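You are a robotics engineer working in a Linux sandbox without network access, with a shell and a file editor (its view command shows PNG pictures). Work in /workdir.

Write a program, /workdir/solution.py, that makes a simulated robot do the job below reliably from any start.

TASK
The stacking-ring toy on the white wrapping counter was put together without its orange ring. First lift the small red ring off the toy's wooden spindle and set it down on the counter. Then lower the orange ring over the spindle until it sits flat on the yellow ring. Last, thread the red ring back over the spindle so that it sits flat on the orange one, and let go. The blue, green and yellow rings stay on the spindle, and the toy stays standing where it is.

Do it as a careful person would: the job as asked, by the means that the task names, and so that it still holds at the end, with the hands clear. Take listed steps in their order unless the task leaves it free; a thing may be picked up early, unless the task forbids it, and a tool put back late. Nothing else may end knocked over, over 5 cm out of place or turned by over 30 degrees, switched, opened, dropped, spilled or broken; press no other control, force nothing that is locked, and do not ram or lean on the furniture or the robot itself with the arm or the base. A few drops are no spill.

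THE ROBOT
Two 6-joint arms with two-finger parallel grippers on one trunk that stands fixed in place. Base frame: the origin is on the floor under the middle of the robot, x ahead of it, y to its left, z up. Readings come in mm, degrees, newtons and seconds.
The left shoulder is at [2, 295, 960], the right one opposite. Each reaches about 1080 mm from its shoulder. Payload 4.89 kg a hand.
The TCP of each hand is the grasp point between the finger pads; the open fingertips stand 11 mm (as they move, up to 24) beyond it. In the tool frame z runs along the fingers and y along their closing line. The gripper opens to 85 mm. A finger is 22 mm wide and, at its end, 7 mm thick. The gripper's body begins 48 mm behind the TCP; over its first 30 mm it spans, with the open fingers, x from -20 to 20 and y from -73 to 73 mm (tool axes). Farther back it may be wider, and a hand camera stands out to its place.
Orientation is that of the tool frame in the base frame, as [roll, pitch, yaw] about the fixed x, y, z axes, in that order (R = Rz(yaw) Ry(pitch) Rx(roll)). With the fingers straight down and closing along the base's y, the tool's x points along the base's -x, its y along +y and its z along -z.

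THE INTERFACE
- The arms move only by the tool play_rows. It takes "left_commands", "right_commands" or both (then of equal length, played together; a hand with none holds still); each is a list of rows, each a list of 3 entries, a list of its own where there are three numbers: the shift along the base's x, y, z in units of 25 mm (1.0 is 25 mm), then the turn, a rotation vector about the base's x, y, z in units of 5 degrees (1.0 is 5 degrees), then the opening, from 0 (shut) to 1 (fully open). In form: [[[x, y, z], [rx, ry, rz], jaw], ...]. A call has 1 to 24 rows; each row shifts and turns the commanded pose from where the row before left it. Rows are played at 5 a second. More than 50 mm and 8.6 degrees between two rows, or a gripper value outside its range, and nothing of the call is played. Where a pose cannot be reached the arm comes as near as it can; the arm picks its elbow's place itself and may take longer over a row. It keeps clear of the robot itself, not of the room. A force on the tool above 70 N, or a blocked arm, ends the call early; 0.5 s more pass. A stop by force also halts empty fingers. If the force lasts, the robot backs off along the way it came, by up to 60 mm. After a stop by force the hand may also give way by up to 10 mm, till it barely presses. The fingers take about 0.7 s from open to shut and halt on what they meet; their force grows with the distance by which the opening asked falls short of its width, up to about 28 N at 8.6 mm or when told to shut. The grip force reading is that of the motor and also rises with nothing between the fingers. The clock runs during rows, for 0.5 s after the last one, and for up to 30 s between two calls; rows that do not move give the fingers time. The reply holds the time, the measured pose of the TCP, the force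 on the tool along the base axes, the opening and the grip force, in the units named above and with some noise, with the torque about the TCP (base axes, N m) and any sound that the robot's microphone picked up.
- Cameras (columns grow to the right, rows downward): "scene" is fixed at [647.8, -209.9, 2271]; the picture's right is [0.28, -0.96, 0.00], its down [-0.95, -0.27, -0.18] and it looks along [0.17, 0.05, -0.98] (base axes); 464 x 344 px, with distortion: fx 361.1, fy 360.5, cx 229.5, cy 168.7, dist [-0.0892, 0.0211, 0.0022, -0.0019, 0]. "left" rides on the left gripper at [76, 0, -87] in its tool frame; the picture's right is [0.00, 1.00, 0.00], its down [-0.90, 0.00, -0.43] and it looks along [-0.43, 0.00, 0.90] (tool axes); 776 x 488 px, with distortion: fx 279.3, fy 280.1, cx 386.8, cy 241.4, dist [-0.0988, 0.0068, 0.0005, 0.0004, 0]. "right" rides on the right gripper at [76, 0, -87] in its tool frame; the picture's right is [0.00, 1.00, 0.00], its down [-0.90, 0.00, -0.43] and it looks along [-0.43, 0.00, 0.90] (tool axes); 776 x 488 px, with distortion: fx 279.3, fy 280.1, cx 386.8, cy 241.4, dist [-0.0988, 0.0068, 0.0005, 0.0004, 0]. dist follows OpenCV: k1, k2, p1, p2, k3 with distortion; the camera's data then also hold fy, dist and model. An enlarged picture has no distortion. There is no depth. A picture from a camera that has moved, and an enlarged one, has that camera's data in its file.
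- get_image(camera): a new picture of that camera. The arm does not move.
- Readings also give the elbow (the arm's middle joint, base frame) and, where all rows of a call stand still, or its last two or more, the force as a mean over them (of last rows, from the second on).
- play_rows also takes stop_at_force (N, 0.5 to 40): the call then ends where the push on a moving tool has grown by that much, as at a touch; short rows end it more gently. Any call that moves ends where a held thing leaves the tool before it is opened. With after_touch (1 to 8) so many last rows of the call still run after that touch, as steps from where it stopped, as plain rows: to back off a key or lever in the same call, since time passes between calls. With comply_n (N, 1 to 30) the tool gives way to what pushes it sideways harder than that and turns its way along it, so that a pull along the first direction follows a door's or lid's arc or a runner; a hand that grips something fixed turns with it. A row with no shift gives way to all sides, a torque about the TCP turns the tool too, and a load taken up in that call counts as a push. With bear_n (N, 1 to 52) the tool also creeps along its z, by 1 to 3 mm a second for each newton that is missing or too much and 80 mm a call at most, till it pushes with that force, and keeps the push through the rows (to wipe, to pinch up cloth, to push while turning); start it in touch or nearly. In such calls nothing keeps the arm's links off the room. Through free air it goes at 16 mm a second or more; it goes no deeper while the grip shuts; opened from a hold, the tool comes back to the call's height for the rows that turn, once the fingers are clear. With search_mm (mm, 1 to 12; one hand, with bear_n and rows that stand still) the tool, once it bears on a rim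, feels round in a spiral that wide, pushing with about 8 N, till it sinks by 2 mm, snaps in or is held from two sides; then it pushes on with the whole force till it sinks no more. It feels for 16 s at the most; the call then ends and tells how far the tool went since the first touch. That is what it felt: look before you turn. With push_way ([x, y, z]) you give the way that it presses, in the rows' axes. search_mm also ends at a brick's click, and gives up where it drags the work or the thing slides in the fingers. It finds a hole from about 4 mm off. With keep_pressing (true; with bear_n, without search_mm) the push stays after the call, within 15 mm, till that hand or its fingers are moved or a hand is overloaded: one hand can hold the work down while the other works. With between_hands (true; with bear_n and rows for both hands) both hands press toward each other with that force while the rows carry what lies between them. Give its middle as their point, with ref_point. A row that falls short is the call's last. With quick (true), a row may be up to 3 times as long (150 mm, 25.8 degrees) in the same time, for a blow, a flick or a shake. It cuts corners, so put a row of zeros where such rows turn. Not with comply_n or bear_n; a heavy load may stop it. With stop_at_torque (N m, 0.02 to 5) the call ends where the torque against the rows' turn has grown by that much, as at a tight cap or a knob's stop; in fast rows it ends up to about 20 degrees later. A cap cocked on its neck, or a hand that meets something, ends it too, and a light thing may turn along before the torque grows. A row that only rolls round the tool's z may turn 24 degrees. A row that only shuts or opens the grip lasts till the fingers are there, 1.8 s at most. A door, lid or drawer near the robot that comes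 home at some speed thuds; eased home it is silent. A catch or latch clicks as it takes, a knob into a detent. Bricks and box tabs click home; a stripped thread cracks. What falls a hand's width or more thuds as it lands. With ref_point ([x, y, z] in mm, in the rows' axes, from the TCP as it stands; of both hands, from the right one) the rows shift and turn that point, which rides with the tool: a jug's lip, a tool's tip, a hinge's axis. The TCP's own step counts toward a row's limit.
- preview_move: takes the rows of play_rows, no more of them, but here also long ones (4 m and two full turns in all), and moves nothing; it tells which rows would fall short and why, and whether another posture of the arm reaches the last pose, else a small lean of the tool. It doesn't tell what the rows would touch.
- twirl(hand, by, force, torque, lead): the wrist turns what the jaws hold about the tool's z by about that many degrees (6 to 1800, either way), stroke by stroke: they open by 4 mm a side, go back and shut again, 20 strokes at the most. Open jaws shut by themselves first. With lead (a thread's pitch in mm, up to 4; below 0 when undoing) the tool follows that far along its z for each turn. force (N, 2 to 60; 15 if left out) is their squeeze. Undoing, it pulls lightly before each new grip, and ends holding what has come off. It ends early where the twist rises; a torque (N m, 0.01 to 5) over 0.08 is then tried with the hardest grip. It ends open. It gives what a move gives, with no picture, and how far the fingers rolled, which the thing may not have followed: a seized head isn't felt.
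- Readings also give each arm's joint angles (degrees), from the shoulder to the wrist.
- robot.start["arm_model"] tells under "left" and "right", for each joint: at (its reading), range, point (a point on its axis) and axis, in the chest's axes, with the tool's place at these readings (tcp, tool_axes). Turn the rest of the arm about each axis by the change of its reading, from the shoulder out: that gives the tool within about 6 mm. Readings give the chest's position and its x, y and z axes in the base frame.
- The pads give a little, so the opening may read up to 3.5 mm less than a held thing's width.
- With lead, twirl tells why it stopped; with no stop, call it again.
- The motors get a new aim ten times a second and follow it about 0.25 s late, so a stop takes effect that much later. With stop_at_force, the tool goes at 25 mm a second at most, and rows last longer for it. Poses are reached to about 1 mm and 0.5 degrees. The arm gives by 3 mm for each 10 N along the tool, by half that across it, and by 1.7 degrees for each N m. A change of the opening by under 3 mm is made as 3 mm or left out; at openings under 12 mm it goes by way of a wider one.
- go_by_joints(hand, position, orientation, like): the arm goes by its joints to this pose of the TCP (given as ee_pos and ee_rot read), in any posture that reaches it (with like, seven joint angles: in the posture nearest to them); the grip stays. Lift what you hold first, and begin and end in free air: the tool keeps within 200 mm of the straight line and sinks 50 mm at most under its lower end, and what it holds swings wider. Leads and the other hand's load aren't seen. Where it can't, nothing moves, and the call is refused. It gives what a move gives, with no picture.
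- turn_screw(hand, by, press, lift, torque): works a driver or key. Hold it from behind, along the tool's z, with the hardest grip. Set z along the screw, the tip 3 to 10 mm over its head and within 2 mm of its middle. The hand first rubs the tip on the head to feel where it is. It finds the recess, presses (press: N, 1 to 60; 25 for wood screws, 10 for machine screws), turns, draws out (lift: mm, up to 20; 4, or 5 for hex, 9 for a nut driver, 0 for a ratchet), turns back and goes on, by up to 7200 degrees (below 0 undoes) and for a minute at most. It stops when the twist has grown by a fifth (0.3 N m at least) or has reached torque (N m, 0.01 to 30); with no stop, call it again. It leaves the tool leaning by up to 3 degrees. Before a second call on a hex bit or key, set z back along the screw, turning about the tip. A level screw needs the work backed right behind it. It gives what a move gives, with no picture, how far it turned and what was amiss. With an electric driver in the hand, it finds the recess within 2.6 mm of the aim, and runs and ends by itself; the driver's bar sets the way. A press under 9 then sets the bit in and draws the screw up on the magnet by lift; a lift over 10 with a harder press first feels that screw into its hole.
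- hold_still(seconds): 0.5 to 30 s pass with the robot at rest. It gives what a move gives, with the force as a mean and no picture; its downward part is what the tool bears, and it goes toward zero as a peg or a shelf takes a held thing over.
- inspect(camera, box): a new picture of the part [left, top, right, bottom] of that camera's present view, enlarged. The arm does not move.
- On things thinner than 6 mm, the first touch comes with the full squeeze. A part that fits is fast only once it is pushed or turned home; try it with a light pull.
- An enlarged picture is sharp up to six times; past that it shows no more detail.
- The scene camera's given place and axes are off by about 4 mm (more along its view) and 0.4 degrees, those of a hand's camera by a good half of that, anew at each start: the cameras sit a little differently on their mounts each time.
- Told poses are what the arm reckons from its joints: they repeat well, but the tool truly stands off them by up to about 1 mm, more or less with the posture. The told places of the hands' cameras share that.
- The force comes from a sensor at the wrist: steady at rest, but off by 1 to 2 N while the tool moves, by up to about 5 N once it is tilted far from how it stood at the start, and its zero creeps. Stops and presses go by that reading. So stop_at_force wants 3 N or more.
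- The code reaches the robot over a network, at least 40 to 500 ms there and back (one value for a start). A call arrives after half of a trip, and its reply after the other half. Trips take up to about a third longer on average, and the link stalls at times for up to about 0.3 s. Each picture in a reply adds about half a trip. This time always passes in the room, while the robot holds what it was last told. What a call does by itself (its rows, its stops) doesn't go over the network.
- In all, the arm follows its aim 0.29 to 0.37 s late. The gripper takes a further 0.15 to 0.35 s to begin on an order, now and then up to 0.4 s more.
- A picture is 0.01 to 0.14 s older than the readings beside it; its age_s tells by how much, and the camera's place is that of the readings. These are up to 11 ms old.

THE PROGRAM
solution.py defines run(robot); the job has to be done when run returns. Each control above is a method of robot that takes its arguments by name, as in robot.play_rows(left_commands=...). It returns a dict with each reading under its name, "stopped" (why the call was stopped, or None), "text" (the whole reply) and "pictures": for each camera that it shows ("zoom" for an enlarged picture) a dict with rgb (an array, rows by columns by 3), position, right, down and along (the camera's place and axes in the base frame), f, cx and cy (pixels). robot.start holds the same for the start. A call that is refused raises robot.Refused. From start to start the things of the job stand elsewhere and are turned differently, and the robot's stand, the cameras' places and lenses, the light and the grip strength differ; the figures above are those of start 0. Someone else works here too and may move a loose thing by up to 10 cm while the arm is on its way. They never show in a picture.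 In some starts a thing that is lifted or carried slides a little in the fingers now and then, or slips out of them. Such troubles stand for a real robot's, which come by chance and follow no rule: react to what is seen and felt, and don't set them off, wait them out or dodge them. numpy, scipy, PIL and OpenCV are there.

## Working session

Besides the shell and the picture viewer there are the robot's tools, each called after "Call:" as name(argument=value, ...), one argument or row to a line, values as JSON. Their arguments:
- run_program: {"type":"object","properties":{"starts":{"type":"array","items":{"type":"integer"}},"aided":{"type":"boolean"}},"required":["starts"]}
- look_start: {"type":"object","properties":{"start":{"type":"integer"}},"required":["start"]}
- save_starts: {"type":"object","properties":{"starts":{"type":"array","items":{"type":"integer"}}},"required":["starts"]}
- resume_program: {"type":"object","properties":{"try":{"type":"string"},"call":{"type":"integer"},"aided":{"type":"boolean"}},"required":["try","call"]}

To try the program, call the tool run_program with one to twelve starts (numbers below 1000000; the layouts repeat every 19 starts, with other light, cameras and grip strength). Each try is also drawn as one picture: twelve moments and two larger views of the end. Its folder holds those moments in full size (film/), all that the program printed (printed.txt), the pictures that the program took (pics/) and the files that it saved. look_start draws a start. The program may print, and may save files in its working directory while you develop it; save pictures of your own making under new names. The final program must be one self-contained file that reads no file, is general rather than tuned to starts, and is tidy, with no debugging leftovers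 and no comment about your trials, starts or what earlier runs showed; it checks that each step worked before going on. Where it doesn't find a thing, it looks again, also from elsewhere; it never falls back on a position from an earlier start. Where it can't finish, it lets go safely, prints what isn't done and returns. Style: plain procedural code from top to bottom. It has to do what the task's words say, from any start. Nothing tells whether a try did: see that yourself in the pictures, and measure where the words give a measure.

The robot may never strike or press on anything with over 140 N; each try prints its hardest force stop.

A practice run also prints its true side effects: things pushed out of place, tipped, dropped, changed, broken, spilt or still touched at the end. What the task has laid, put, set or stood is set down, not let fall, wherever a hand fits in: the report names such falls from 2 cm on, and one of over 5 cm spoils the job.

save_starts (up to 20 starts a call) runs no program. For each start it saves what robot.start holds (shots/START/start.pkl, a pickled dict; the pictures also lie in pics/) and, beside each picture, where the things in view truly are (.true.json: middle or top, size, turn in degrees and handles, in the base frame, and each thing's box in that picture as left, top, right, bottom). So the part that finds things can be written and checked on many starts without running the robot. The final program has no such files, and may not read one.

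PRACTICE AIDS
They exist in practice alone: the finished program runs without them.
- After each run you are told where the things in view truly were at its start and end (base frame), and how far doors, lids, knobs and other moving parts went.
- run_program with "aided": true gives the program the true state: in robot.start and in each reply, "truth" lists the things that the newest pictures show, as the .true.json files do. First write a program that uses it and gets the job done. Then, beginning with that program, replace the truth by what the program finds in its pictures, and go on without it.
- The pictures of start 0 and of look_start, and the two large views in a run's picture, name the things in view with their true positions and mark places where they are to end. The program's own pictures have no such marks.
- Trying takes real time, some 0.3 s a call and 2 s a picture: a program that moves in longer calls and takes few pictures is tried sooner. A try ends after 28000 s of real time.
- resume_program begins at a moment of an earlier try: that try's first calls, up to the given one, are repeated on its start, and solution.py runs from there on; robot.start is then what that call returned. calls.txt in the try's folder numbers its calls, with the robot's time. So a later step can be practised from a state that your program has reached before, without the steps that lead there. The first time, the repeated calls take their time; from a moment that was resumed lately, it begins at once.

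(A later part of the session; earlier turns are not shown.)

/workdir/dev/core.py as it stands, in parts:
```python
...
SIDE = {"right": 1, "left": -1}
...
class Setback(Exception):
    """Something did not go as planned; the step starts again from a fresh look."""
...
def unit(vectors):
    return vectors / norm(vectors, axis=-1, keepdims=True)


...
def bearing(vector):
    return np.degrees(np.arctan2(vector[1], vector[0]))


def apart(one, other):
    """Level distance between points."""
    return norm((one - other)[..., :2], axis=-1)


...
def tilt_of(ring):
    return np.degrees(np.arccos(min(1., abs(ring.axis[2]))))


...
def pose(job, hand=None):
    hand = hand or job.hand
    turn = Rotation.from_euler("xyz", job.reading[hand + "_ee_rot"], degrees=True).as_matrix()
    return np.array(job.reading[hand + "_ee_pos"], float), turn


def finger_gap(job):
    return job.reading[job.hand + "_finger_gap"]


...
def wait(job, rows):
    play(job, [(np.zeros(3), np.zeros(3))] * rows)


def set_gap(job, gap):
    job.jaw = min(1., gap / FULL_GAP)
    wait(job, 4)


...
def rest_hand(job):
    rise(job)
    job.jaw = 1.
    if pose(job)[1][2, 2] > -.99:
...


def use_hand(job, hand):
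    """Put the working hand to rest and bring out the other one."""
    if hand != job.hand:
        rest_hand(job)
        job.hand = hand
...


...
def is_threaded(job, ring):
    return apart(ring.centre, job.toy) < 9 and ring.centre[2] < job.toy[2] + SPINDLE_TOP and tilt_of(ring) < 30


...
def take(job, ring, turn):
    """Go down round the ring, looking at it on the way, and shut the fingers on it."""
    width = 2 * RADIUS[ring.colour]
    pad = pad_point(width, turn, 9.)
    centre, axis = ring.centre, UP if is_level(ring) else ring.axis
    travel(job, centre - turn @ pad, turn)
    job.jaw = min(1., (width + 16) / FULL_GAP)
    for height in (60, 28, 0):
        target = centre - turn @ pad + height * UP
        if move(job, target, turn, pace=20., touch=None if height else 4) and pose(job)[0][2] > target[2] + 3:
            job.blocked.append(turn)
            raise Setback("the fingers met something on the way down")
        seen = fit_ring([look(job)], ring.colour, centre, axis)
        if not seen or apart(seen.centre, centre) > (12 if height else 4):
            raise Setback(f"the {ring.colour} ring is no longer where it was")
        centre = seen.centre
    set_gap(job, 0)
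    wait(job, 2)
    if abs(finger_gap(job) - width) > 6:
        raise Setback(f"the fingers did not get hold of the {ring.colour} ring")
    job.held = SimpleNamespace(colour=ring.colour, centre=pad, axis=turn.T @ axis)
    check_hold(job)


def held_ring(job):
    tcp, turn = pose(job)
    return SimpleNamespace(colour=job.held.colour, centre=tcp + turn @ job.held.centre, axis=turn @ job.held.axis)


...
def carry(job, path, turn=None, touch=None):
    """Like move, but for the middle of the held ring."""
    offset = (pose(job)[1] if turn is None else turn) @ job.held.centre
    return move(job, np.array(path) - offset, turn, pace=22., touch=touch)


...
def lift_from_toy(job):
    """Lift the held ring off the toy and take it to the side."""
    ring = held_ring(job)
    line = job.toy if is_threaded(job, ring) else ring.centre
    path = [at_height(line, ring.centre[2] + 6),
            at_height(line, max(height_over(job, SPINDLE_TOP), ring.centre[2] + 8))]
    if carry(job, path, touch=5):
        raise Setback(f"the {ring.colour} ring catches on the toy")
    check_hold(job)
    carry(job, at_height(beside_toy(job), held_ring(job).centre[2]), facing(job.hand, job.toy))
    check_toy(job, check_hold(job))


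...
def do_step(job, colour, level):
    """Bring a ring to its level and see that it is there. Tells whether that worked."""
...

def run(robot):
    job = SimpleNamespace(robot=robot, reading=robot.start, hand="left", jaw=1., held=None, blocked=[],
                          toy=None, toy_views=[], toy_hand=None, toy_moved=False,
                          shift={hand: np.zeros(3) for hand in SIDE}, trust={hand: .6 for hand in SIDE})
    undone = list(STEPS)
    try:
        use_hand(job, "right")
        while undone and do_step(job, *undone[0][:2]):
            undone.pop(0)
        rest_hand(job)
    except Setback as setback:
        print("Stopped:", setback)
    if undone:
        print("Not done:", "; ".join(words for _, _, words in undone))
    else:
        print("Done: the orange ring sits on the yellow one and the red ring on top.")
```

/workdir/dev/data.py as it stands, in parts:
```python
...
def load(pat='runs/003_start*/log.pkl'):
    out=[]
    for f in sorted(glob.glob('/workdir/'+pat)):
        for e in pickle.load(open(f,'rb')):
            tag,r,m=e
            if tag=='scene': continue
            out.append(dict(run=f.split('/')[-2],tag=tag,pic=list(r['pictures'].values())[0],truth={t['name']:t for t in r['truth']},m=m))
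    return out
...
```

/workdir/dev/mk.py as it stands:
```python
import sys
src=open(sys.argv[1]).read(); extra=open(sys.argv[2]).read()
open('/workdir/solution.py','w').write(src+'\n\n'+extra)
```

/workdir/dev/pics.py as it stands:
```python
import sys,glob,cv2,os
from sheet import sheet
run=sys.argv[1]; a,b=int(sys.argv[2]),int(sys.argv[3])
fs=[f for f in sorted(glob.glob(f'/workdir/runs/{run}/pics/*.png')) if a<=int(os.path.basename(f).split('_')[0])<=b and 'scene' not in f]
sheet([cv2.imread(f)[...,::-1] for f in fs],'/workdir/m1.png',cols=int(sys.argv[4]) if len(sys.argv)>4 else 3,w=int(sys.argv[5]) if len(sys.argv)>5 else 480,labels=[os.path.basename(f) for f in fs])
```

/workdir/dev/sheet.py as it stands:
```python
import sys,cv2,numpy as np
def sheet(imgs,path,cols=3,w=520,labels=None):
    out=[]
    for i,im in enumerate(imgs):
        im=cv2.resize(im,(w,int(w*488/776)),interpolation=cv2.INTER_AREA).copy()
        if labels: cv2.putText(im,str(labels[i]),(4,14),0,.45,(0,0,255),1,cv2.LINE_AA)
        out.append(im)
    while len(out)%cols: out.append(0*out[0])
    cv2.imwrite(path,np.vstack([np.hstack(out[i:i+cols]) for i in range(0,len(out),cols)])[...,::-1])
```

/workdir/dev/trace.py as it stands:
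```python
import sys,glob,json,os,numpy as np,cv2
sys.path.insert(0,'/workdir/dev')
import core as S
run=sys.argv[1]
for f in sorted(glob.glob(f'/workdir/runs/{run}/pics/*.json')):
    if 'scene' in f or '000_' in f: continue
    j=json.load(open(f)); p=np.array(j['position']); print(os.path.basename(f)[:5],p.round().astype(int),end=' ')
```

```bash
cd /workdir && cat > dev/x3.py <<'EOF'
import builtins, traceback, zlib
_out=None
def print(*a):
    builtins.print(*[np.round(x,1) if isinstance(x,(np.ndarray,float)) else x for x in a],file=_out,flush=True)
np.set_printoptions(suppress=True)
_T={}
def _tr(job,c):
    for t in job.reading.get('truth',[]): _T[t['name']]=t
    t=_T.get(c+' ring'); return f"{c}* {t['centre']} {t.get('tilt')}" if t else None
_move,_bring,_shift,_take,_lift,_find=move,bring_ring,shift_ring,take,lift_from_toy,find_ring
DROP=.5
def move(job,path,turn=None,pace=30.,touch=None):
    if job.held and not touch and job.drops<job.most:
        start=pose(job)[0]; end=np.atleast_2d(path)[-1]; off=held_ring(job).centre-start
        d0,d1=apart(start+off,job.toy),apart(end+off,job.toy)
        if min(d0,d1)<10 and max(d0,d1)>100 and job.rng.random()<DROP:
            d=job.rng.uniform(4,80); mid=start+(end-start)*(d-d0)/(d1-d0); job.drops+=1
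            n=int(norm(mid-start)/22)+1; gap=finger_gap(job); c=job.held.colour
            rows=[[((mid-start)/n/25).tolist(),[0,0,0],0]]*n+[[(unit(end-start)*5/25).tolist(),[0,0,0],(gap+8)/85]]*2+[[[0,0,0],[0,0,0],(gap+8)/85]]*4
            job.reading=job.robot.play_rows(**{job.hand+'_commands':rows}); job.held=None
            print('DROP',c,round(d)); raise Setback('injected')
    return _move(job,path,turn,pace,touch)
def find_ring(job,colour):
    ring,others=_find(job,colour)
    if ring: print(job.reading['clock'],job.hand,'see',colour,ring.centre,round(tilt_of(ring)),round(ring.score,2),'rel',(ring.centre-job.toy).round(),'others',len(others),_tr(job,colour))
    else: print('unseen',colour,_tr(job,colour))
    return ring,others
def shift_ring(job,ring,rings):
    print('  shift'); _shift(job,ring,rings)
def take(job,ring,turn):
    if not is_threaded(job,ring): print('  take',job.hand,round(bearing(turn[:,2])),round(np.degrees(np.arcsin(turn[2,0]))))
    _take(job,ring,turn)
def run(robot):
    global _out; _out=open('out.txt','w')
    job = new_job(robot); job.drops=0; job.most=12; job.rng=np.random.default_rng(zlib.crc32(robot.start['pictures']['right']['rgb'].tobytes())+SEED)
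    try:
        use_hand(job,'right')
        for colour,level in [('red',0),('orange',1),('red',2),('red',0),('orange',0),('orange',1),('red',2),('red',0),('red',2)]:
            ok=do_step(job,colour,level); print('STEP',colour,level,ok,_T.get('stacking rings',{}).get('centre'))
            if not ok: break
        rest_hand(job)
    except Exception: print(traceback.format_exc())
SEED=1
EOF
python - <<'EOF'
s=open('/workdir/dev/core.py').read()
s=s.replace('''def run(robot):
    job = SimpleNamespace(robot=robot, reading=robot.start, hand="left", jaw=1., held=None, blocked=[],
                          toy=None, toy_views=[], toy_hand=None, toy_moved=False,
                          shift={hand: np.zeros(3) for hand in SIDE}, trust={hand: .6 for hand in SIDE})
''','''def new_job(robot):
    return SimpleNamespace(robot=robot, reading=robot.start, hand="left", jaw=1., held=None, blocked=[],
                           toy=None, toy_views=[], toy_hand=None, toy_moved=False, unloaded=0.,
                           shift={hand: np.zeros(3) for hand in SIDE}, trust={hand: .6 for hand in SIDE})


def run(robot):
    job = new_job(robot)
''')
s=s.replace('''def set_gap(job, gap):''','''def load(job):
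    """The downward force on the hand at rest."""
    wait(job, 3)
    return -job.reading[job.hand + "_contact_force"][2]


def set_gap(job, gap):''')
s=s.replace('''        centre = seen.centre
    set_gap''','''        centre = seen.centre
        if height == 28:
            job.unloaded = load(job)
    set_gap''')
s=s.replace('''    if carry(job, path, touch=5):
        raise Setback(f"the {ring.colour} ring catches on the toy")
''','''    caught = carry(job, path, touch=5)
    extra = load(job) - job.unloaded
    print("  load", extra)
    if caught:
        raise Setback(f"the {ring.colour} ring catches on the toy")
''')
open('/workdir/dev/core.py','w').write(s)
EOF
python dev/mk.py dev/core.py dev/x3.py
```

```text
(no output)
```

Call:
run_program(
  starts=[3,4,5,8],
  aided=true,
)

```text
start 3: the program ran to its end; ended at 309 s after 166 calls; force stops 0; side effects: ring toy orange tipped; ring toy orange on the floor; ring toy orange was dropped, not set down; picture: runs/012_start3/film.png
truly, at the start (base frame, mm): red ring middle [910.0, -50.0, 988.0], turned -90.0 degrees; wrapping counter top [1010.0, -100.0, 900.0], turned -90.0 degrees; orange ring middle [766.0, 38.0, 911.0], turned 159.0 degrees; stacking rings middle [910.0, -50.0, 967.0], turned -90.0 degrees
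truly, at the end (base frame, mm): red ring middle [1016.0, -140.0, 911.0], turned -97.0 degrees; wrapping counter top [1010.0, -100.0, 900.0], turned -90.0 degrees; orange ring middle [753.0, -713.0, 11.0], turned -106.0 degrees; stacking rings middle [910.0, -50.0, 967.0], turned -90.0 degrees
truly, parts that move: top wrapping unit drawer slides from 0 (shut) to 475 (open) mm: 0 at the start, 0 to 0 on the way, 0 at the end; ink pad lid turns from 0 (shut) to 180 (open) degrees: 179.3 at the start, 179.3 to 179.3 on the way, 179.3 at the end; second wrapping unit drawer slides from 0 (shut) to 475 (open) mm: 0 at the start, 0 to 0 on the way, 0 at the end; cleaning cupboard door turns from 0 (shut) to 108 (open) degrees: 0 at the start, 0 to 0 on the way, 0 at the end

start 4: the program ran to its end; ended at 635 s after 518 calls; force stops 0; side effects: ring toy orange was dropped, not set down; picture: runs/012_start4/film.png
truly, at the start (base frame, mm): red ring middle [910.0, -50.0, 988.0], turned -90.0 degrees; wrapping counter top [1010.0, -100.0, 900.0], turned -90.0 degrees; orange ring middle [746.0, -145.0, 911.0], turned 177.0 degrees; stacking rings middle [910.0, -50.0, 967.0], turned -90.0 degrees
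truly, at the end (base frame, mm): red ring middle [910.0, -50.0, 1010.0], turned -92.0 degrees; wrapping counter top [1010.0, -100.0, 900.0], turned -90.0 degrees; orange ring middle [910.0, -49.0, 988.0], turned -77.0 degrees; stacking rings middle [910.0, -50.0, 967.0], turned -90.0 degrees
truly, parts that move: top wrapping unit drawer slides from 0 (shut) to 475 (open) mm: 0 at the start, 0 to 0 on the way, 0 at the end; ink pad lid turns from 0 (shut) to 180 (open) degrees: 179.3 at the start, 179.3 to 179.3 on the way, 179.3 at the end; second wrapping unit drawer slides from 0 (shut) to 475 (open) mm: 0 at the start, 0 to 0 on the way, 0 at the end

start 5: the program ran to its end; ended at 1047 s after 855 calls; force stops 0; side effects: ring toy red tipped; ring toy red was dropped, not set down; ring toy orange was dropped, not set down; picture: runs/012_start5/film.png
truly, at the start (base frame, mm): red ring middle [810.0, -50.0, 988.0], turned -90.0 degrees; wrapping counter top [910.0, -100.0, 900.0], turned -90.0 degrees; orange ring middle [694.0, -61.0, 911.0], turned 174.0 degrees; stacking rings middle [810.0, -50.0, 967.0], turned -90.0 degrees; gift card middle [760.0, -350.0, 900.0], turned -90.0 degrees; yellow ring middle [810.0, -50.0, 967.0], turned -90.0 degrees; green ring middle [810.0, -50.0, 945.0], turned -90.0 degrees
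truly, at the end (base frame, mm): red ring middle [958.0, -301.0, 927.0], turned -20.0 degrees; wrapping counter top [910.0, -100.0, 900.0], turned -90.0 degrees; orange ring middle [811.0, -50.0, 988.0], turned -134.0 degrees; stacking rings middle [810.0, -50.0, 967.0], turned -90.0 degrees
truly, parts that move: top wrapping unit drawer slides from 0 (shut) to 475 (open) mm: 0 at the start, 0 to 0 on the way, 0 at the end; ink pad lid turns from 0 (shut) to 180 (open) degrees: 179.3 at the start, 179.3 to 179.3 on the way, 179.3 at the end; second wrapping unit drawer slides from 0 (shut) to 475 (open) mm: 0 at the start, 0 to 0 on the way, 0 at the end

start 8: the program ran to its end; ended at 224 s after 117 calls; force stops 0; side effects: ring toy red tipped; ring toy red was dropped, not set down; picture: runs/012_start8/film.png
truly, at the start (base frame, mm): red ring middle [860.0, 0.0, 988.0], turned -90.0 degrees; wrapping counter top [960.0, -50.0, 900.0], turned -90.0 degrees; orange ring middle [714.0, 28.0, 911.0], turned 57.0 degrees; stacking rings middle [860.0, 0.0, 967.0], turned -90.0 degrees; gift card middle [810.0, -300.0, 900.0], turned -90.0 degrees
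truly, at the end (base frame, mm): 
truly, parts that move: top wrapping unit drawer slides from 0 (shut) to 475 (open) mm: 0 at the start, 0 to 0 on the way, 0 at the end; ink pad lid turns from 0 (shut) to 180 (open) degrees: 179.3 at the start, 179.3 to 179.3 on the way, 179.3 at the end
```

```bash
cd /workdir; cat > dev/rd.sh <<'EOF'
for d in /workdir/runs/$1_*; do echo "== $d"; grep -v "Setback: injected" $d/out.txt | grep -v "^  load" | awk '{ if ($0 ~ / see /) {if (prev ~ /DROP|shift|Setback|unseen/ || $0 ~ /XXX/ || pend) print; pend=0} else if ($0 ~ /take/) { if (last) print } else if ($0 !~ /STEP.*True/) print; last=($0 ~ / see / && prev ~ /DROP|shift|Setback/); prev=$0 }' | sed 's/  */ /g; s/\.0//g' | cut -c1-170; tail -1 $d/out.txt; done
EOF
bash dev/rd.sh 012; grep -h load runs/012_*/out.txt | awk '{printf $2" "}'
```

```text
== /workdir/runs/012_start3
DROP orange 6
unseen orange orange* [753, -713, 11] 180
unseen orange orange* [753, -713, 11] 180
unseen orange orange* [753, -713, 11] 180
The toy or the orange ring is nowhere to be seen.
STEP orange 1 False [910, -50, 967]
STEP orange 1 False [910.0, -50.0, 967.0]
== /workdir/runs/012_start4
DROP orange 36
257.3 right see orange [ 910.3 -178.9 910.5] 2 0.9 rel [ 0. -129. 11.] others 1 orange* [910, -179, 911] 180
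 take right 36 40
DROP orange 74
339.7 right see orange [ 863.6 -126.3 932. ] 86 0.6 rel [-46. -77. 32.] others 1 orange* [864, -126, 933] 90
 shift
370.6 right see orange [ 861. -163.8 910.8] 2 0.9 rel [ -49. -114. 11.] others 1 orange* [861, -164, 911] 0
 take right 38 40
DROP orange 14
406 right see orange [ 857.8 -213.4 910.3] 2 0.9 rel [ -52. -164. 10.] others 1 orange* [858, -214, 911] 0
 take right 35 40
DROP orange 38
441.2 right see orange [ 867.6 -182.4 910.6] 2 0.9 rel [ -42. -133. 11.] others 1 orange* [868, -183, 911] 0
 take right 36 40
STEP red 2 True [910.0, -50.0, 967.0]
== /workdir/runs/012_start5
Setback: the orange ring slipped out of the fingers
109 right see orange [ 752.3 -164.5 910.6] 2 0.9 rel [ -58. -116. 11.] others 1 orange* [752, -166, 911] 0
 take right 40 40
DROP orange 58
143.9 right see orange [ 780.4 -182.3 910.5] 2 0.9 rel [ -29. -133. 11.] others 1 orange* [780, -183, 911] 180
 take right 38 40
Setback: the orange ring slipped out of the fingers
175.6 right see orange [ 809.5 -175.1 910.4] 2 0.9 rel [ -0. -126. 11.] others 1 orange* [809, -176, 911] 180
 take right 38 40
Setback: the red ring slipped out of the fingers
252.6 right see red [ 857.5 -167.2 911.4] 2 0.9 rel [ 48. -118. 12.] others 1 red* [857, -168, 911] 0
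 take right 38 40
DROP red 42
287.8 right see red [ 848.6 -427.3 911.5] 3 0.7 rel [ 39. -378. 12.] others 1 red* [848, -428, 911] 0
 take right 19 40
DROP red 66
364 right see red [ 779.2 -113.5 927.8] 54 0.9 rel [-31. -64. 29.] others 1 red* [779, -114, 928] 54
 take right 63 40
Setback: the red ring slipped out of the fingers
396.2 right see red [ 821.4 -140.1 912.7] 5 0.9 rel [ 12. -91. 13.] others 1 red* [822, -141, 911] 0
 take right 70 40
DROP orange 25
472.6 right see orange [ 775.4 -200.4 910.1] 2 0.9 rel [ -35. -152. 10.] others 1 orange* [775, -202, 911] 0
 take right 37 40
Setback: the orange ring slipped out of the fingers
502 right see orange [ 774.8 -202.1 910.4] 2 0.9 rel [ -35. -153. 11.] others 1 orange* [774, -203, 911] 0
 take right 37 40
DROP red 72
629.1 right see red [ 990.2 -184. 926.3] 89 0.7 rel [ 181. -135. 27.] others 1 red* [990, -186, 927] 90
 shift
657.9 right see red [ 978.8 -228.8 926.5] 89 0.7 rel [ 169. -180. 27.] others 1 red* [979, -230, 927] 90
 shift
687.1 right see red [ 964. -270.4 925.6] 90 0.7 rel [ 154. -221. 27.] others 1 red* [964, -272, 927] 90
 shift
715.2 right see red [ 981.9 -224.5 926.4] 89 0.7 rel [ 172. -175. 27.] others 1 red* [982, -226, 927] 90
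 shift
743.9 right see red [ 966.9 -267. 926. ] 89 0.7 rel [ 157. -218. 28.] others 1 red* [967, -268, 927] 90
 shift
771.9 right see red [ 981.5 -219.6 926.1] 89 0.7 rel [ 172. -170. 27.] others 1 red* [982, -221, 927] 90
 shift
800.8 right see red [ 970.5 -264.5 926. ] 89 0.7 rel [ 160. -215. 27.] others 1 red* [970, -266, 927] 90
 shift
828.4 right see red [ 983.5 -217.1 927.1] 89 0.7 rel [ 174. -168. 28.] others 1 red* [984, -218, 927] 90
 shift
857.3 right see red [ 973.7 -260.1 926.1] 90 0.7 rel [ 164. -211. 27.] others 1 red* [974, -262, 927] 90
 shift
886.3 right see red [ 958. -299.4 926.2] 87 0.7 rel [ 148. -250. 27.] others 1 red* [958, -301, 927] 90
 shift
913.6 right see red [ 957.9 -299.4 927. ] 84 0.7 rel [ 148. -250. 28.] others 1 red* [958, -301, 927] 90
 shift
940.8 right see red [ 957.6 -299.1 926.7] 85 0.7 rel [ 148. -250. 28.] others 1 red* [958, -301, 927] 90
 shift
968.1 right see red [ 957.7 -299.1 926.8] 84 0.7 rel [ 148. -250. 28.] others 1 red* [958, -301, 927] 90
 shift
995.2 right see red [ 958.1 -299.1 926.7] 84 0.7 rel [ 148. -250. 27.] others 1 red* [958, -301, 927] 90
 shift
1022.4 right see red [ 957.8 -299.3 926.7] 85 0.7 rel [ 148. -250. 27.] others 1 red* [958, -301, 927] 90
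 shift
STEP red 2 False [810, -50, 967]
STEP red 2 False [810.0, -50.0, 967.0]
== /workdir/runs/012_start8
Setback: the red ring slipped out of the fingers
unseen red red* [151, -94, 57] 180
unseen red red* [151, -94, 57] 180
unseen red red* [151, -94, 57] 180
The toy or the red ring is nowhere to be seen.
STEP red 0 False [860, 0, 967]
STEP red 0 False [860.0, 0.0, 967.0]
1.1 1.4 0.1 0.1 0.9 1.5 1.0 1.7 0.9 
```

```bash
cd /workdir && head -4 runs/012_start8/out.txt; sed -n 19,30p runs/012_start8/calls.txt | tr '\n' ';'; python dev/trace.py 012_start8 | cut -c1-330; echo; for r in 010_start20 010_start22 010_start30 011_start20; do echo $r; python dev/trace.py $r | cut -c150-420; echo; done; cd dev; python pics.py 012_start8 20 40 3 400
```

```text
15.5 right see red [859.6   0.2 989.1] 7 1.0 rel [ 0.  1. 90.] others 0 red* [860.0, 0.0, 988.0] 0
  load 0.9
Setback: the red ring slipped out of the fingers
unseen red red* [151.0, -94.0, 57.0] 180
19 28.8 s play_rows;20 30.1 s play_rows;21 30.3 s get_image;22 30.7 s preview_move;23 35.8 s play_rows;24 37.4 s play_rows;25 37.6 s get_image;26 40.3 s play_rows;27 43.0 s play_rows;28 44.3 s play_rows;29 44.5 s preview_move;30 46.9 s play_rows;005_r [ 701 -139 1296] 009_r [ 732   -4 1208] 012_r [ 866 -127 1206] 016_r [ 858   -2 1177] 018_r [ 858   -3 1144] 022_r [ 857   -2 1118] 026_r [ 857   -2 1118] 031_r [ 857   -2 1195] 038_r [ 730   -5 1210] 042_r [ 867 -128 1209] 044_r [ 701 -138 1296] 047_r [ 601 -379 1295] 049_r [ 561   32 1296] 052_r [ 863 -328 1295] 054_r [ 

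010_start20
   -3 1116] 033_r [ 682   -9 1209] 036_r [ 821 -129 1208] 040_r [ 810   -6 1176] 042_r [ 810   -3 1144] 045_r [ 810   -4 1116] 048_r [ 809   -4 1116] 052_r [ 808   -4 1196] 054_r [ 810 -135 1196] 061_r [ 917  -94 1038] 067_r [ 684  -10 1209] 071_r [ 822 -130 1209] 074_r 

010_start22
  -50 1116] 028_r [ 906  -51 1194] 030_r [ 907 -182 1194] 037_r [1014 -142 1039] 043_r [ 781  -45 1209] 047_r [ 908 -178 1209] 050_r [ 893 -120 1210] 054_r [1001 -270 1211] 057_r [ 781  -44 1211] 061_r [ 907 -178 1210] 065_r [ 638   23 1212] 068_r [ 785  -88 1210] 073_r 

010_start30
  -53 1117] 028_r [ 856  -52 1196] 030_r [ 857 -182 1195] 037_r [ 963 -142 1040] 043_r [ 731  -48 1209] 046_r [ 859 -178 1210] 049_r [ 839 -120 1212] 053_r [ 950 -265 1210] 057_r [ 729  -47 1212] 060_r [ 860 -178 1211] 064_r [ 609  -39 1211] 067_r [ 749 -158 1211] 072_r 

011_start20
   -4 1116] 028_r [ 809   -5 1194] 030_r [ 807 -135 1194] 042_r [ 682  -10 1209] 046_r [ 822 -129 1209] 049_r [ 777  -68 1210] 053_r [ 900 -205 1210] 058_r [ 902  -78 1100] 060_r [ 900  -78 1066] 062_r [ 900  -77 1038] 066_r [ 901  -76 1038] 072_r [ 729 -118 1038] 078_r 
```

View /workdir/m1.png

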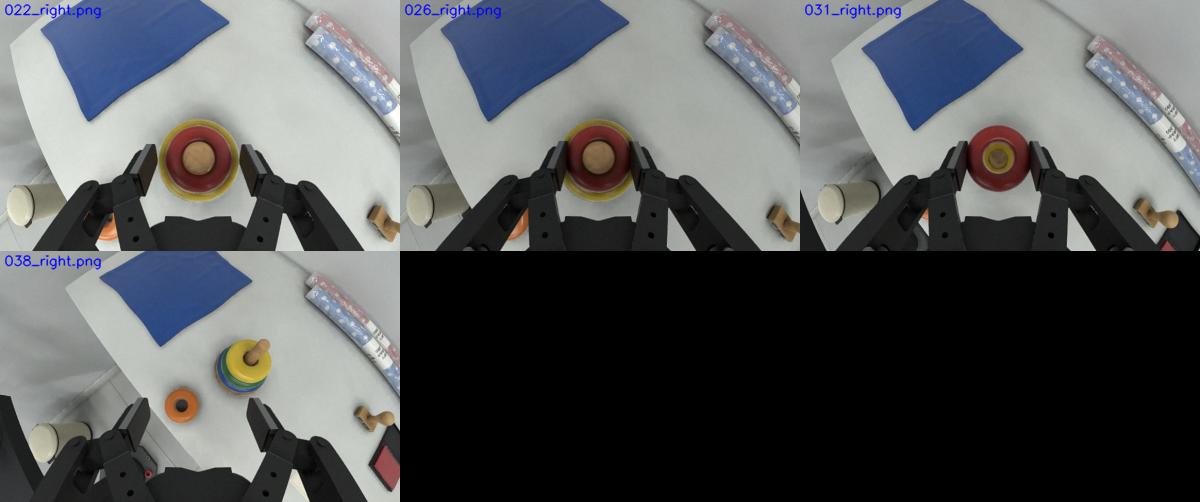

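```bash
cd /workdir && cat -n dev/core.py | sed -n 1,420p
```

```text
     1	"""Put the orange ring into the stacking toy, between the yellow ring and the red one.
     2	
     3	Lengths are in mm, angles in degrees and places in the base frame. Everything is found with the hand
     4	cameras. The hand works leaning forward, so that its camera looks straight down on the ring it takes.
     5	"""
     6	from types import SimpleNamespace
     7	
     8	import cv2
     9	import numpy as np
    10	from numpy.linalg import norm
    11	from scipy.ndimage import gaussian_filter1d, map_coordinates
    12	from scipy.optimize import least_squares
    13	from scipy.spatial.transform import Rotation
    14	
    15	UP = np.array([0., 0., 1.])
    16	
    17	# The toy. Heights are above the counter; TIERS holds the radius and top of each part that stays in place.
    18	THICK = 21.6
    19	HOLE = 14.
    20	RADIUS = {"red": 28.8, "orange": 34.5, "yellow": 41.5}
    21	YELLOW_LEVEL = 66.7
    22	SPINDLE_RADIUS, SPINDLE_TOP = 9.3, 135.
    23	TIERS = [(57.5, 13.), (54., 35.), (48., 56.), (41.5, 77.5), (SPINDLE_RADIUS, SPINDLE_TOP)]
    24	
    25	# Range of hue and of saturation for each paint, after white balance.
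    26	PAINT = {"red": (-14, 11, .36, 1.), "orange": (12, 29, .54, 1.), "yellow": (39, 58, .42, 1.),
    27	         "wood": (26, 38, .30, .56)}
    28	
    29	# The job: which ring goes to which level above the yellow ring; level 0 is the counter.
    30	STEPS = [("red", 0, "set the red ring down on the counter"),
    31	         ("orange", 1, "lower the orange ring onto the yellow one"),
    32	         ("red", 2, "thread the red ring back onto the orange one")]
    33	TRIES = 16
    34	SEARCHES = 3
    35	
    36	# The hands. Places are those of the right hand; the left hand mirrors them.
    37	SIDE = {"right": 1, "left": -1}
    38	FULL_GAP = 85.
    39	LEAN = 40
    40	ARM_BASE = (60., -420., 960.)
    41	REST = (380., -330., 1250.)
    42	READY = (620., -200., 1180.)
    43	LOOKOUTS = [(700., -140., 1180.), (600., -380., 1180.), (560., 30., 1180.), (860., -330., 1180.),
    44	            (470., -200., 1180.)]
    45	TRAVEL_HEIGHT = 195.
    46	BERTH = 130.
    47	
    48	
    49	class Setback(Exception):
    50	    """Something did not go as planned; the step starts again from a fresh look."""
    51	
    52	
    53	# ---------------------------------------------------------------- geometry
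    54	
    55	def unit(vectors):
    56	    return vectors / norm(vectors, axis=-1, keepdims=True)
    57	
    58	
    59	def heading(angle):
    60	    return np.array([np.cos(np.radians(angle)), np.sin(np.radians(angle)), 0.])
    61	
    62	
    63	def bearing(vector):
    64	    return np.degrees(np.arctan2(vector[1], vector[0]))
    65	
    66	
    67	def apart(one, other):
    68	    """Level distance between points."""
    69	    return norm((one - other)[..., :2], axis=-1)
    70	
    71	
    72	def at_height(point, z):
    73	    return np.array([point[0], point[1], z])
    74	
    75	
    76	def circle(axis, count):
    77	    first = unit(np.cross(axis, [.8, .6, .01]))
    78	    angles = np.linspace(0, 2 * np.pi, count, endpoint=False)[:, None]
    79	    return np.cos(angles) * first + np.sin(angles) * np.cross(axis, first)
    80	
    81	
    82	def tilt_of(ring):
    83	    return np.degrees(np.arccos(min(1., abs(ring.axis[2]))))
    84	
    85	
    86	def half_height(ring):
    87	    return THICK / 2 + (RADIUS[ring.colour] - THICK / 2) * norm(ring.axis[:2])
    88	
    89	
    90	def tool_axes(azimuth, lean):
    91	    """The fingers lean from straight down toward the azimuth, close level and have the camera on top."""
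    92	    sin, cos = np.sin(np.radians(lean)), np.cos(np.radians(lean))
    93	    x, z = cos * heading(azimuth) + sin * UP, sin * heading(azimuth) - cos * UP
    94	    return np.column_stack([x, np.cross(z, x), z])
    95	
    96	
    97	def mirrored(hand, place):
    98	    return np.array(place) * [1, SIDE[hand], 1]
    99	
   100	
   101	def facing(hand, point, swing=20, lean=LEAN):
   102	    """Tool axes for working at a point, swung inward from the line of the arm to spare the wrist."""
   103	    return tool_axes(bearing(point - mirrored(hand, ARM_BASE)) + SIDE[hand] * swing, lean)
   104	
   105	
   106	def fingertip(gap):
   107	    """How far the fingertips stand beyond the TCP; they swing forward as they shut."""
   108	    return np.sqrt(57.5 ** 2 - (gap / 2 - 5.5) ** 2) - 33
   109	
   110	
   111	def pad_point(gap, turn, depth):
   112	    """The point between the pads, in tool axes, that lies so far above their lowest corner."""
   113	    inset = depth / (turn[2, 0] - turn[2, 2])
   114	    return np.array([-11 + inset, 0, fingertip(gap) - inset])
   115	
   116	
   117	def hand_hull(gap):
   118	    """Points on the outside of the fingers, the gripper and the camera, in tool axes."""
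   119	    tip = fingertip(gap)
   120	    points = [(x, side * (gap / 2 + out), tip - back) for back, width in ((0, 7), (10, 9), (20, 12), (35, 22))
   121	              for x in (-11, 11) for side in (-1, 1) for out in (0, width)]
   122	    for z, thick, wide in ((-38, 18, max(gap / 2 + 31, 55)), (-60, 22, 73), (-87, 38, 73), (-120, 45, 45),
   123	                           (-160, 48, 48)):
   124	        points += [(x, y, z) for x in (-thick, thick) for y in np.linspace(-wide, wide, 11)]
   125	    points += [(x, y, z) for x in (55, 100) for y in (-25, 0, 25) for z in (-62, -110)]
   126	    return np.array(points, float)
   127	
   128	
   129	def clearance(job, points, rings):
   130	    """Least distance from the points to the toy and to the given rings, each taken as solid below its top."""
   131	    posts = [(job.toy, radius, job.toy[2] + top) for radius, top in TIERS]
   132	    posts += [(ring.centre, RADIUS[ring.colour], ring.centre[2] + half_height(ring)) for ring in rings]
   133	    return min(np.maximum(apart(points, middle) - radius, points[:, 2] - top).min() for middle, radius, top in posts)
   134	
   135	
   136	# ---------------------------------------------------------------- pictures
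   137	
   138	def make_view(picture):
   139	    rgb = cv2.GaussianBlur(picture["rgb"].astype(np.float32), (0, 0), 0.6)
   140	    sample = rgb[::4, ::4].reshape(-1, 3)
   141	    value = sample.max(axis=1)
   142	    pale = (sample.min(axis=1) > 0.7 * value) & (value >= np.median(value))
   143	    hsv = cv2.cvtColor(rgb / np.median(sample[pale] if pale.any() else sample, axis=0), cv2.COLOR_RGB2HSV)
   144	    hsv[..., 0] = (hsv[..., 0] + 60) % 360 - 60
   145	    f = picture["f"]
   146	    return SimpleNamespace(
   147	        hsv=hsv, grey=picture["rgb"].mean(axis=2), f=f, eye=np.array(picture["position"], float),
   148	        axes=np.array([picture["right"], picture["down"], picture["along"]], float),
   149	        lens=np.array([[f, 0, picture["cx"]], [0, picture.get("fy", f), picture["cy"]], [0, 0, 1.]]),
   150	        dist=np.array(picture.get("dist", np.zeros(5)), float))
   151	
   152	
   153	def to_pixels(view, points):
   154	    local = (np.atleast_2d(points) - view.eye) @ view.axes.T
   155	    return cv2.projectPoints(local, np.zeros(3), np.zeros(3), view.lens, view.dist)[0][:, 0]
   156	
   157	
   158	def to_rays(view, pixels):
   159	    flat = cv2.undistortPointsIter(np.asarray(pixels, float).reshape(-1, 1, 2), view.lens, view.dist, None, None,
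   160	                                   (cv2.TERM_CRITERIA_COUNT, 30, 0))[:, 0]
   161	    return unit(np.column_stack([flat, np.ones(len(flat))]) @ view.axes)
   162	
   163	
   164	def camera_shift(view, tcp, turn):
   165	    """The camera's true offset on its mount, from the edges of the open pads, and the share that agrees."""
   166	    eye = turn.T @ (view.eye - tcp)
   167	    normals, offsets = [], []
   168	    for side in (-1, 1):
   169	        y = side * FULL_GAP / 2
   170	        edges = [((-11, y, z), (0, 0, 1)) for z in np.linspace(-18, 2, 8)]
   171	        edges += [((x, y, fingertip(FULL_GAP)), (1, 0, 0)) for x in np.linspace(-4, 4, 5)]
   172	        for point, along in edges:
   173	            column, row = to_pixels(view, tcp + turn @ point)[0]
   174	            columns = column + np.linspace(-12, 12, 97)
   175	            profile = map_coordinates(view.grey, [np.full(97, row), columns], order=1)
   176	            edge = columns[np.argmin(side * gaussian_filter1d(profile, 3, order=1))]
   177	            normals.append(unit(np.cross(turn.T @ to_rays(view, [edge, row])[0], along)))
   178	            offsets.append(normals[-1] @ (point - eye))
   179	    fit = least_squares(lambda shift: np.array(normals) @ shift - offsets, np.zeros(3), loss="cauchy", f_scale=.3)
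   180	    return fit.x, np.mean(abs(fit.fun) < .5) * (norm(fit.x) < 12)
   181	
   182	
   183	def look(job):
   184	    """A new view from the working hand, corrected for how its camera sits."""
   185	    view = make_view(job.robot.get_image(camera=job.hand)["pictures"][job.hand])
   186	    tcp, turn = pose(job)
   187	    if job.trust[job.hand] < .9 and finger_gap(job) > FULL_GAP - 1:
   188	        shift, trust = camera_shift(view, tcp, turn)
   189	        if trust > job.trust[job.hand]:
   190	            job.shift[job.hand], job.trust[job.hand] = shift, trust
   191	    view.eye += turn @ job.shift[job.hand]
   192	    return view
   193	
   194	
   195	def outlines(view, paint):
   196	    """The rays along the outer outline of each patch of a paint."""
   197	    hue, saturation, value = cv2.split(view.hsv)
   198	    low, high, least, most = PAINT[paint]
   199	    mask = (hue > low) & (hue < high) & (saturation > least) & (saturation <= most) & (value > .22)
   200	    mask = cv2.morphologyEx(mask.astype(np.uint8), cv2.MORPH_OPEN, np.ones((3, 3), np.uint8))
   201	    contours = cv2.findContours(mask, cv2.RETR_EXTERNAL, cv2.CHAIN_APPROX_NONE)[0]
   202	    return [to_rays(view, contour) for contour in contours if len(contour) > 20]
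   203	
   204	
   205	def rays_near(view, paint, point, reach):
   206	    rays = np.vstack(outlines(view, paint) + [np.zeros((0, 3))])
   207	    return rays[norm(np.cross(rays, point - view.eye), axis=1) < reach]
   208	
   209	
   210	def ring_miss(view, rays, colour, centre, axis):
   211	    """By how many pixels each ray passes outside a ring. A patch's outline lies a pixel inside the true one."""
   212	    wall = (RADIUS[colour] - HOLE) / 2
   213	    squash = np.eye(3) + (2 * wall / THICK - 1) * np.outer(axis, axis)
   214	    core = (RADIUS[colour] - wall) * circle(axis, 72) + squash @ (centre - view.eye)
   215	    squares = (core ** 2).sum(axis=1) - (unit(rays @ squash) @ core.T) ** 2
   216	    return (np.sqrt(np.maximum(squares.min(axis=1), 0)) - wall) * view.f / norm(centre - view.eye) + 1
   217	
   218	
   219	def fit_ring(views, colour, guess, axis=None):
   220	    """The ring near a guess that best fits the views, or None. Without an axis its tilt is fitted too."""
   221	    seen = [(view, rays_near(view, colour, guess, RADIUS[colour] + 20)) for view in views]
   222	    if min(len(rays) for _, rays in seen) < 25:
   223	        return None
   224	
   225	    def axis_of(tilt):
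   226	        return np.append(tilt * np.sinc(norm(tilt) / np.pi), np.cos(norm(tilt))) if axis is None else axis
   227	
   228	    def misses(state, most):
   229	        return [ring_miss(view, rays[::1 + len(rays) // most], colour, state[:3], axis_of(state[3:]))
   230	                for view, rays in seen]
   231	
   232	    def solve(state, scale, most):
   233	        return least_squares(lambda state: np.concatenate(misses(state, most) + [state[3:]]), state,
   234	                             loss="cauchy", f_scale=scale, x_scale=[1, 1, 1, .03, .03], max_nfev=15)
   235	
   236	    tilts = [np.zeros(2)]
   237	    if axis is None:
   238	        tilts += [*(.6 * circle(UP, 4)[:, :2]), *(1.4 * circle(UP, 6)[:, :2])]
   239	    coarse = min((solve(np.append(guess, tilt), 2., 60) for tilt in tilts), key=lambda fit: fit.cost)
   240	    state = solve(coarse.x, .8, 300).x
   241	    every = misses(state, 10 ** 6)
   242	    girths = [2 * np.pi * RADIUS[colour] * view.f / norm(state[:3] - view.eye) for view in views]
   243	    support = [(abs(miss) < 2).sum() / girth for miss, girth in zip(every, girths)]
   244	    spill = max((miss > 3).mean() for miss in every)
   245	    score = np.mean(support) - spill
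   246	    if min(support) < .3 or score < .42 or norm(state[:3] - guess) > 70:
   247	        return None
   248	    return SimpleNamespace(colour=colour, centre=state[:3], axis=axis_of(state[3:]), score=score)
   249	
   250	
   251	def sightings(job, views, colour):
   252	    """Rings of a colour that the views show at a height where one can rest, the clearest first."""
   253	    rings = []
   254	    for view in views:
   255	        for rays in outlines(view, colour):
   256	            middle = unit(rays.mean(axis=0))
   257	            across = circle(middle, 4)[:2]
   258	            spread = 1000 * (rays @ across.T) / (rays @ middle)[:, None]
   259	            offset, size = cv2.minEnclosingCircle(spread.astype(np.float32))
   260	            guess = view.eye + unit(1000 * middle + offset @ across) * RADIUS[colour] * np.hypot(1000, size) / size
   261	            if could_rest(job, guess, 60) and all(norm(guess - ring.centre) > 40 for ring in rings):
   262	                ring = fit_ring(views, colour, guess, UP if colour == "yellow" else None)
   263	                if ring and could_rest(job, ring.centre, 30 / len(views) ** 2):
   264	                    rings.append(ring)
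   265	    return sorted(rings, key=lambda ring: -ring.score)
   266	
   267	
   268	def could_rest(job, centre, slack):
   269	    if job.toy is None:
   270	        return norm(centre[:2]) < 1200 and 600 < centre[2] < 1100
   271	    highest = SPINDLE_TOP + 35 if apart(centre, job.toy) < 60 + slack else 45
   272	    return apart(centre, job.toy) < 600 and THICK / 2 - slack < centre[2] - job.toy[2] < highest + slack
   273	
   274	
   275	def fit_spindle(views, guess):
   276	    """The foot of the spindle, from the wood that shows above the rings in two slanted views, or None."""
   277	    dome = (SPINDLE_TOP - SPINDLE_RADIUS) * UP
   278	    seen = [(view, rays_near(view, "wood", guess + dome, 20)) for view in views]
   279	    if min(len(rays) for _, rays in seen) < 25:
   280	        return None
   281	
   282	    def misses(foot):
   283	        shaft = foot + dome - np.outer(np.linspace(0, 30, 31), UP)
   284	        return [(norm(np.cross(rays[:, None], shaft - view.eye), axis=2).min(axis=1) - SPINDLE_RADIUS)
   285	                * view.f / norm(shaft[0] - view.eye) + .5 for view, rays in seen]
   286	
   287	    foot = guess
   288	    for scale in (3., .7):
   289	        foot = least_squares(lambda foot: np.concatenate(misses(foot) + [foot[2:] - guess[2]]), foot,
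   290	                             loss="cauchy", f_scale=scale).x
   291	    agreed = min((abs(miss) < 1.5).mean() for miss in misses(foot))
   292	    return at_height(foot, guess[2]) if agreed > .45 and norm(foot - guess) < 10 else None
   293	
   294	
   295	def is_bare(views, spot, radius):
   296	    """Whether every part of a disc on the counter shows white in at least one of the views."""
   297	    points = spot + np.vstack([size * circle(UP, 48) for size in np.linspace(0, radius, 10)])
   298	    white = np.zeros(len(points), bool)
   299	    for view in views:
   300	        rows_and_columns = to_pixels(view, points).T[::-1]
   301	        saturation, value = (map_coordinates(view.hsv[..., k], rows_and_columns, order=0) for k in (1, 2))
   302	        white |= (saturation < .18) & (value > .5)
   303	    return white.mean() > .98
   304	
   305	
   306	# ---------------------------------------------------------------- moving
   307	
   308	def pose(job, hand=None):
   309	    hand = hand or job.hand
   310	    turn = Rotation.from_euler("xyz", job.reading[hand + "_ee_rot"], degrees=True).as_matrix()
   311	    return np.array(job.reading[hand + "_ee_pos"], float), turn
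   312	
   313	
   314	def finger_gap(job):
   315	    return job.reading[job.hand + "_finger_gap"]
   316	
   317	
   318	def twist_between(start, end):
   319	    return Rotation.from_matrix(end @ start.T).as_rotvec(degrees=True)
   320	
   321	
   322	def reaches(job, hand, point, turn):
   323	    start, start_turn = pose(job, hand)
   324	    row = [((point - start) / 25).tolist(), (twist_between(start_turn, turn) / 5).tolist(), job.jaw]
   325	    reply = job.robot.preview_move(**{hand + "_commands": [row]})
   326	    return hand + " hand would fall short" not in reply
   327	
   328	
   329	def play(job, steps, touch=None):
   330	    """Play (shift, twist) steps. Tells whether a touch ended them; any other stop is a setback."""
   331	    rows = [[(shift / 25).tolist(), (twist / 5).tolist(), job.jaw] for shift, twist in steps]
   332	    options = {"stop_at_force": touch} if touch else {}
   333	    for first in range(0, len(rows), 24):
   334	        try:
   335	            job.reading = job.robot.play_rows(**{job.hand + "_commands": rows[first:first + 24]}, **options)
   336	        except job.robot.Refused as refusal:
   337	            raise Setback(str(refusal)) from refusal
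   338	        stopped = job.reading["stopped"]
   339	        if job.held and (finger_gap(job) < 2 * RADIUS[job.held.colour] - 6 or "left the tool" in (stopped or "")):
   340	            colour, job.held = job.held.colour, None
   341	            raise Setback(f"the {colour} ring slipped out of the fingers")
   342	        if stopped and touch and "as was asked" in stopped:
   343	            return True
   344	        if stopped:
   345	            raise Setback(stopped)
   346	    return False
   347	
   348	
   349	def move(job, path, turn=None, pace=30., touch=None):
   350	    """Take the TCP through one or more points, turning evenly on the way. Tells whether it touched."""
   351	    start, start_turn = pose(job)
   352	    path = np.vstack([start, path])
   353	    along = np.append(0, np.cumsum(norm(np.diff(path, axis=0), axis=1)))
   354	    twist = np.zeros(3) if turn is None else twist_between(start_turn, turn)
   355	    count = int(max(along[-1] / (4. if touch else pace), norm(twist) / 7.5)) + 1
   356	    marks = np.linspace(0, along[-1], count + 1)
   357	    points = np.column_stack([np.interp(marks, along, coordinate) for coordinate in path.T])
   358	    steps = [(shift, twist / count) for shift in np.diff(points, axis=0)]
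   359	    return play(job, steps + [(np.zeros(3), np.zeros(3))], touch)
   360	
   361	
   362	def wait(job, rows):
   363	    play(job, [(np.zeros(3), np.zeros(3))] * rows)
   364	
   365	
   366	def load(job):
   367	    """The downward force on the hand at rest."""
   368	    wait(job, 3)
   369	    return -job.reading[job.hand + "_contact_force"][2]
   370	
   371	
   372	def set_gap(job, gap):
   373	    job.jaw = min(1., gap / FULL_GAP)
   374	    wait(job, 4)
   375	
   376	
   377	def safe_height(job):
   378	    return READY[2] if job.toy is None else job.toy[2] + TRAVEL_HEIGHT
   379	
   380	
   381	def rise(job):
   382	    tcp, _ = pose(job)
   383	    if tcp[2] < safe_height(job) - 5:
   384	        move(job, at_height(tcp, safe_height(job)), pace=20.)
   385	
   386	
   387	def travel(job, point, turn):
   388	    """Go to the place above a point with an empty hand, clear of everything on the counter."""
   389	    rise(job)
   390	    job.jaw = 1.
   391	    move(job, at_height(point, max(point[2], safe_height(job))), turn)
   392	
   393	
   394	def rest_hand(job):
   395	    rise(job)
   396	    job.jaw = 1.
   397	    if pose(job)[1][2, 2] > -.99:
   398	        move(job, mirrored(job.hand, READY), tool_axes(SIDE[job.hand] * 45, 0))
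   399	    move(job, mirrored(job.hand, REST), tool_axes(180, 0))
   400	
   401	
   402	def use_hand(job, hand):
   403	    """Put the working hand to rest and bring out the other one."""
   404	    if hand != job.hand:
   405	        rest_hand(job)
   406	        job.hand = hand
   407	        move(job, mirrored(job.hand, READY), tool_axes(SIDE[hand] * 45, 0))
   408	
   409	
   410	# ---------------------------------------------------------------- finding
   411	
   412	def look_round(job, point, spread=45):
   413	    """Two slanted views of a point, from either side of the arm's line."""
   414	    turn = facing(job.hand, point)
   415	    views = []
   416	    for side in (-1, 1):
   417	        place = at_height(point - 130 * heading(bearing(turn[:, 2]) + side * spread), safe_height(job))
   418	        for _ in range(4):
   419	            if reaches(job, job.hand, place, turn):
   420	                travel(job, place, turn)
```

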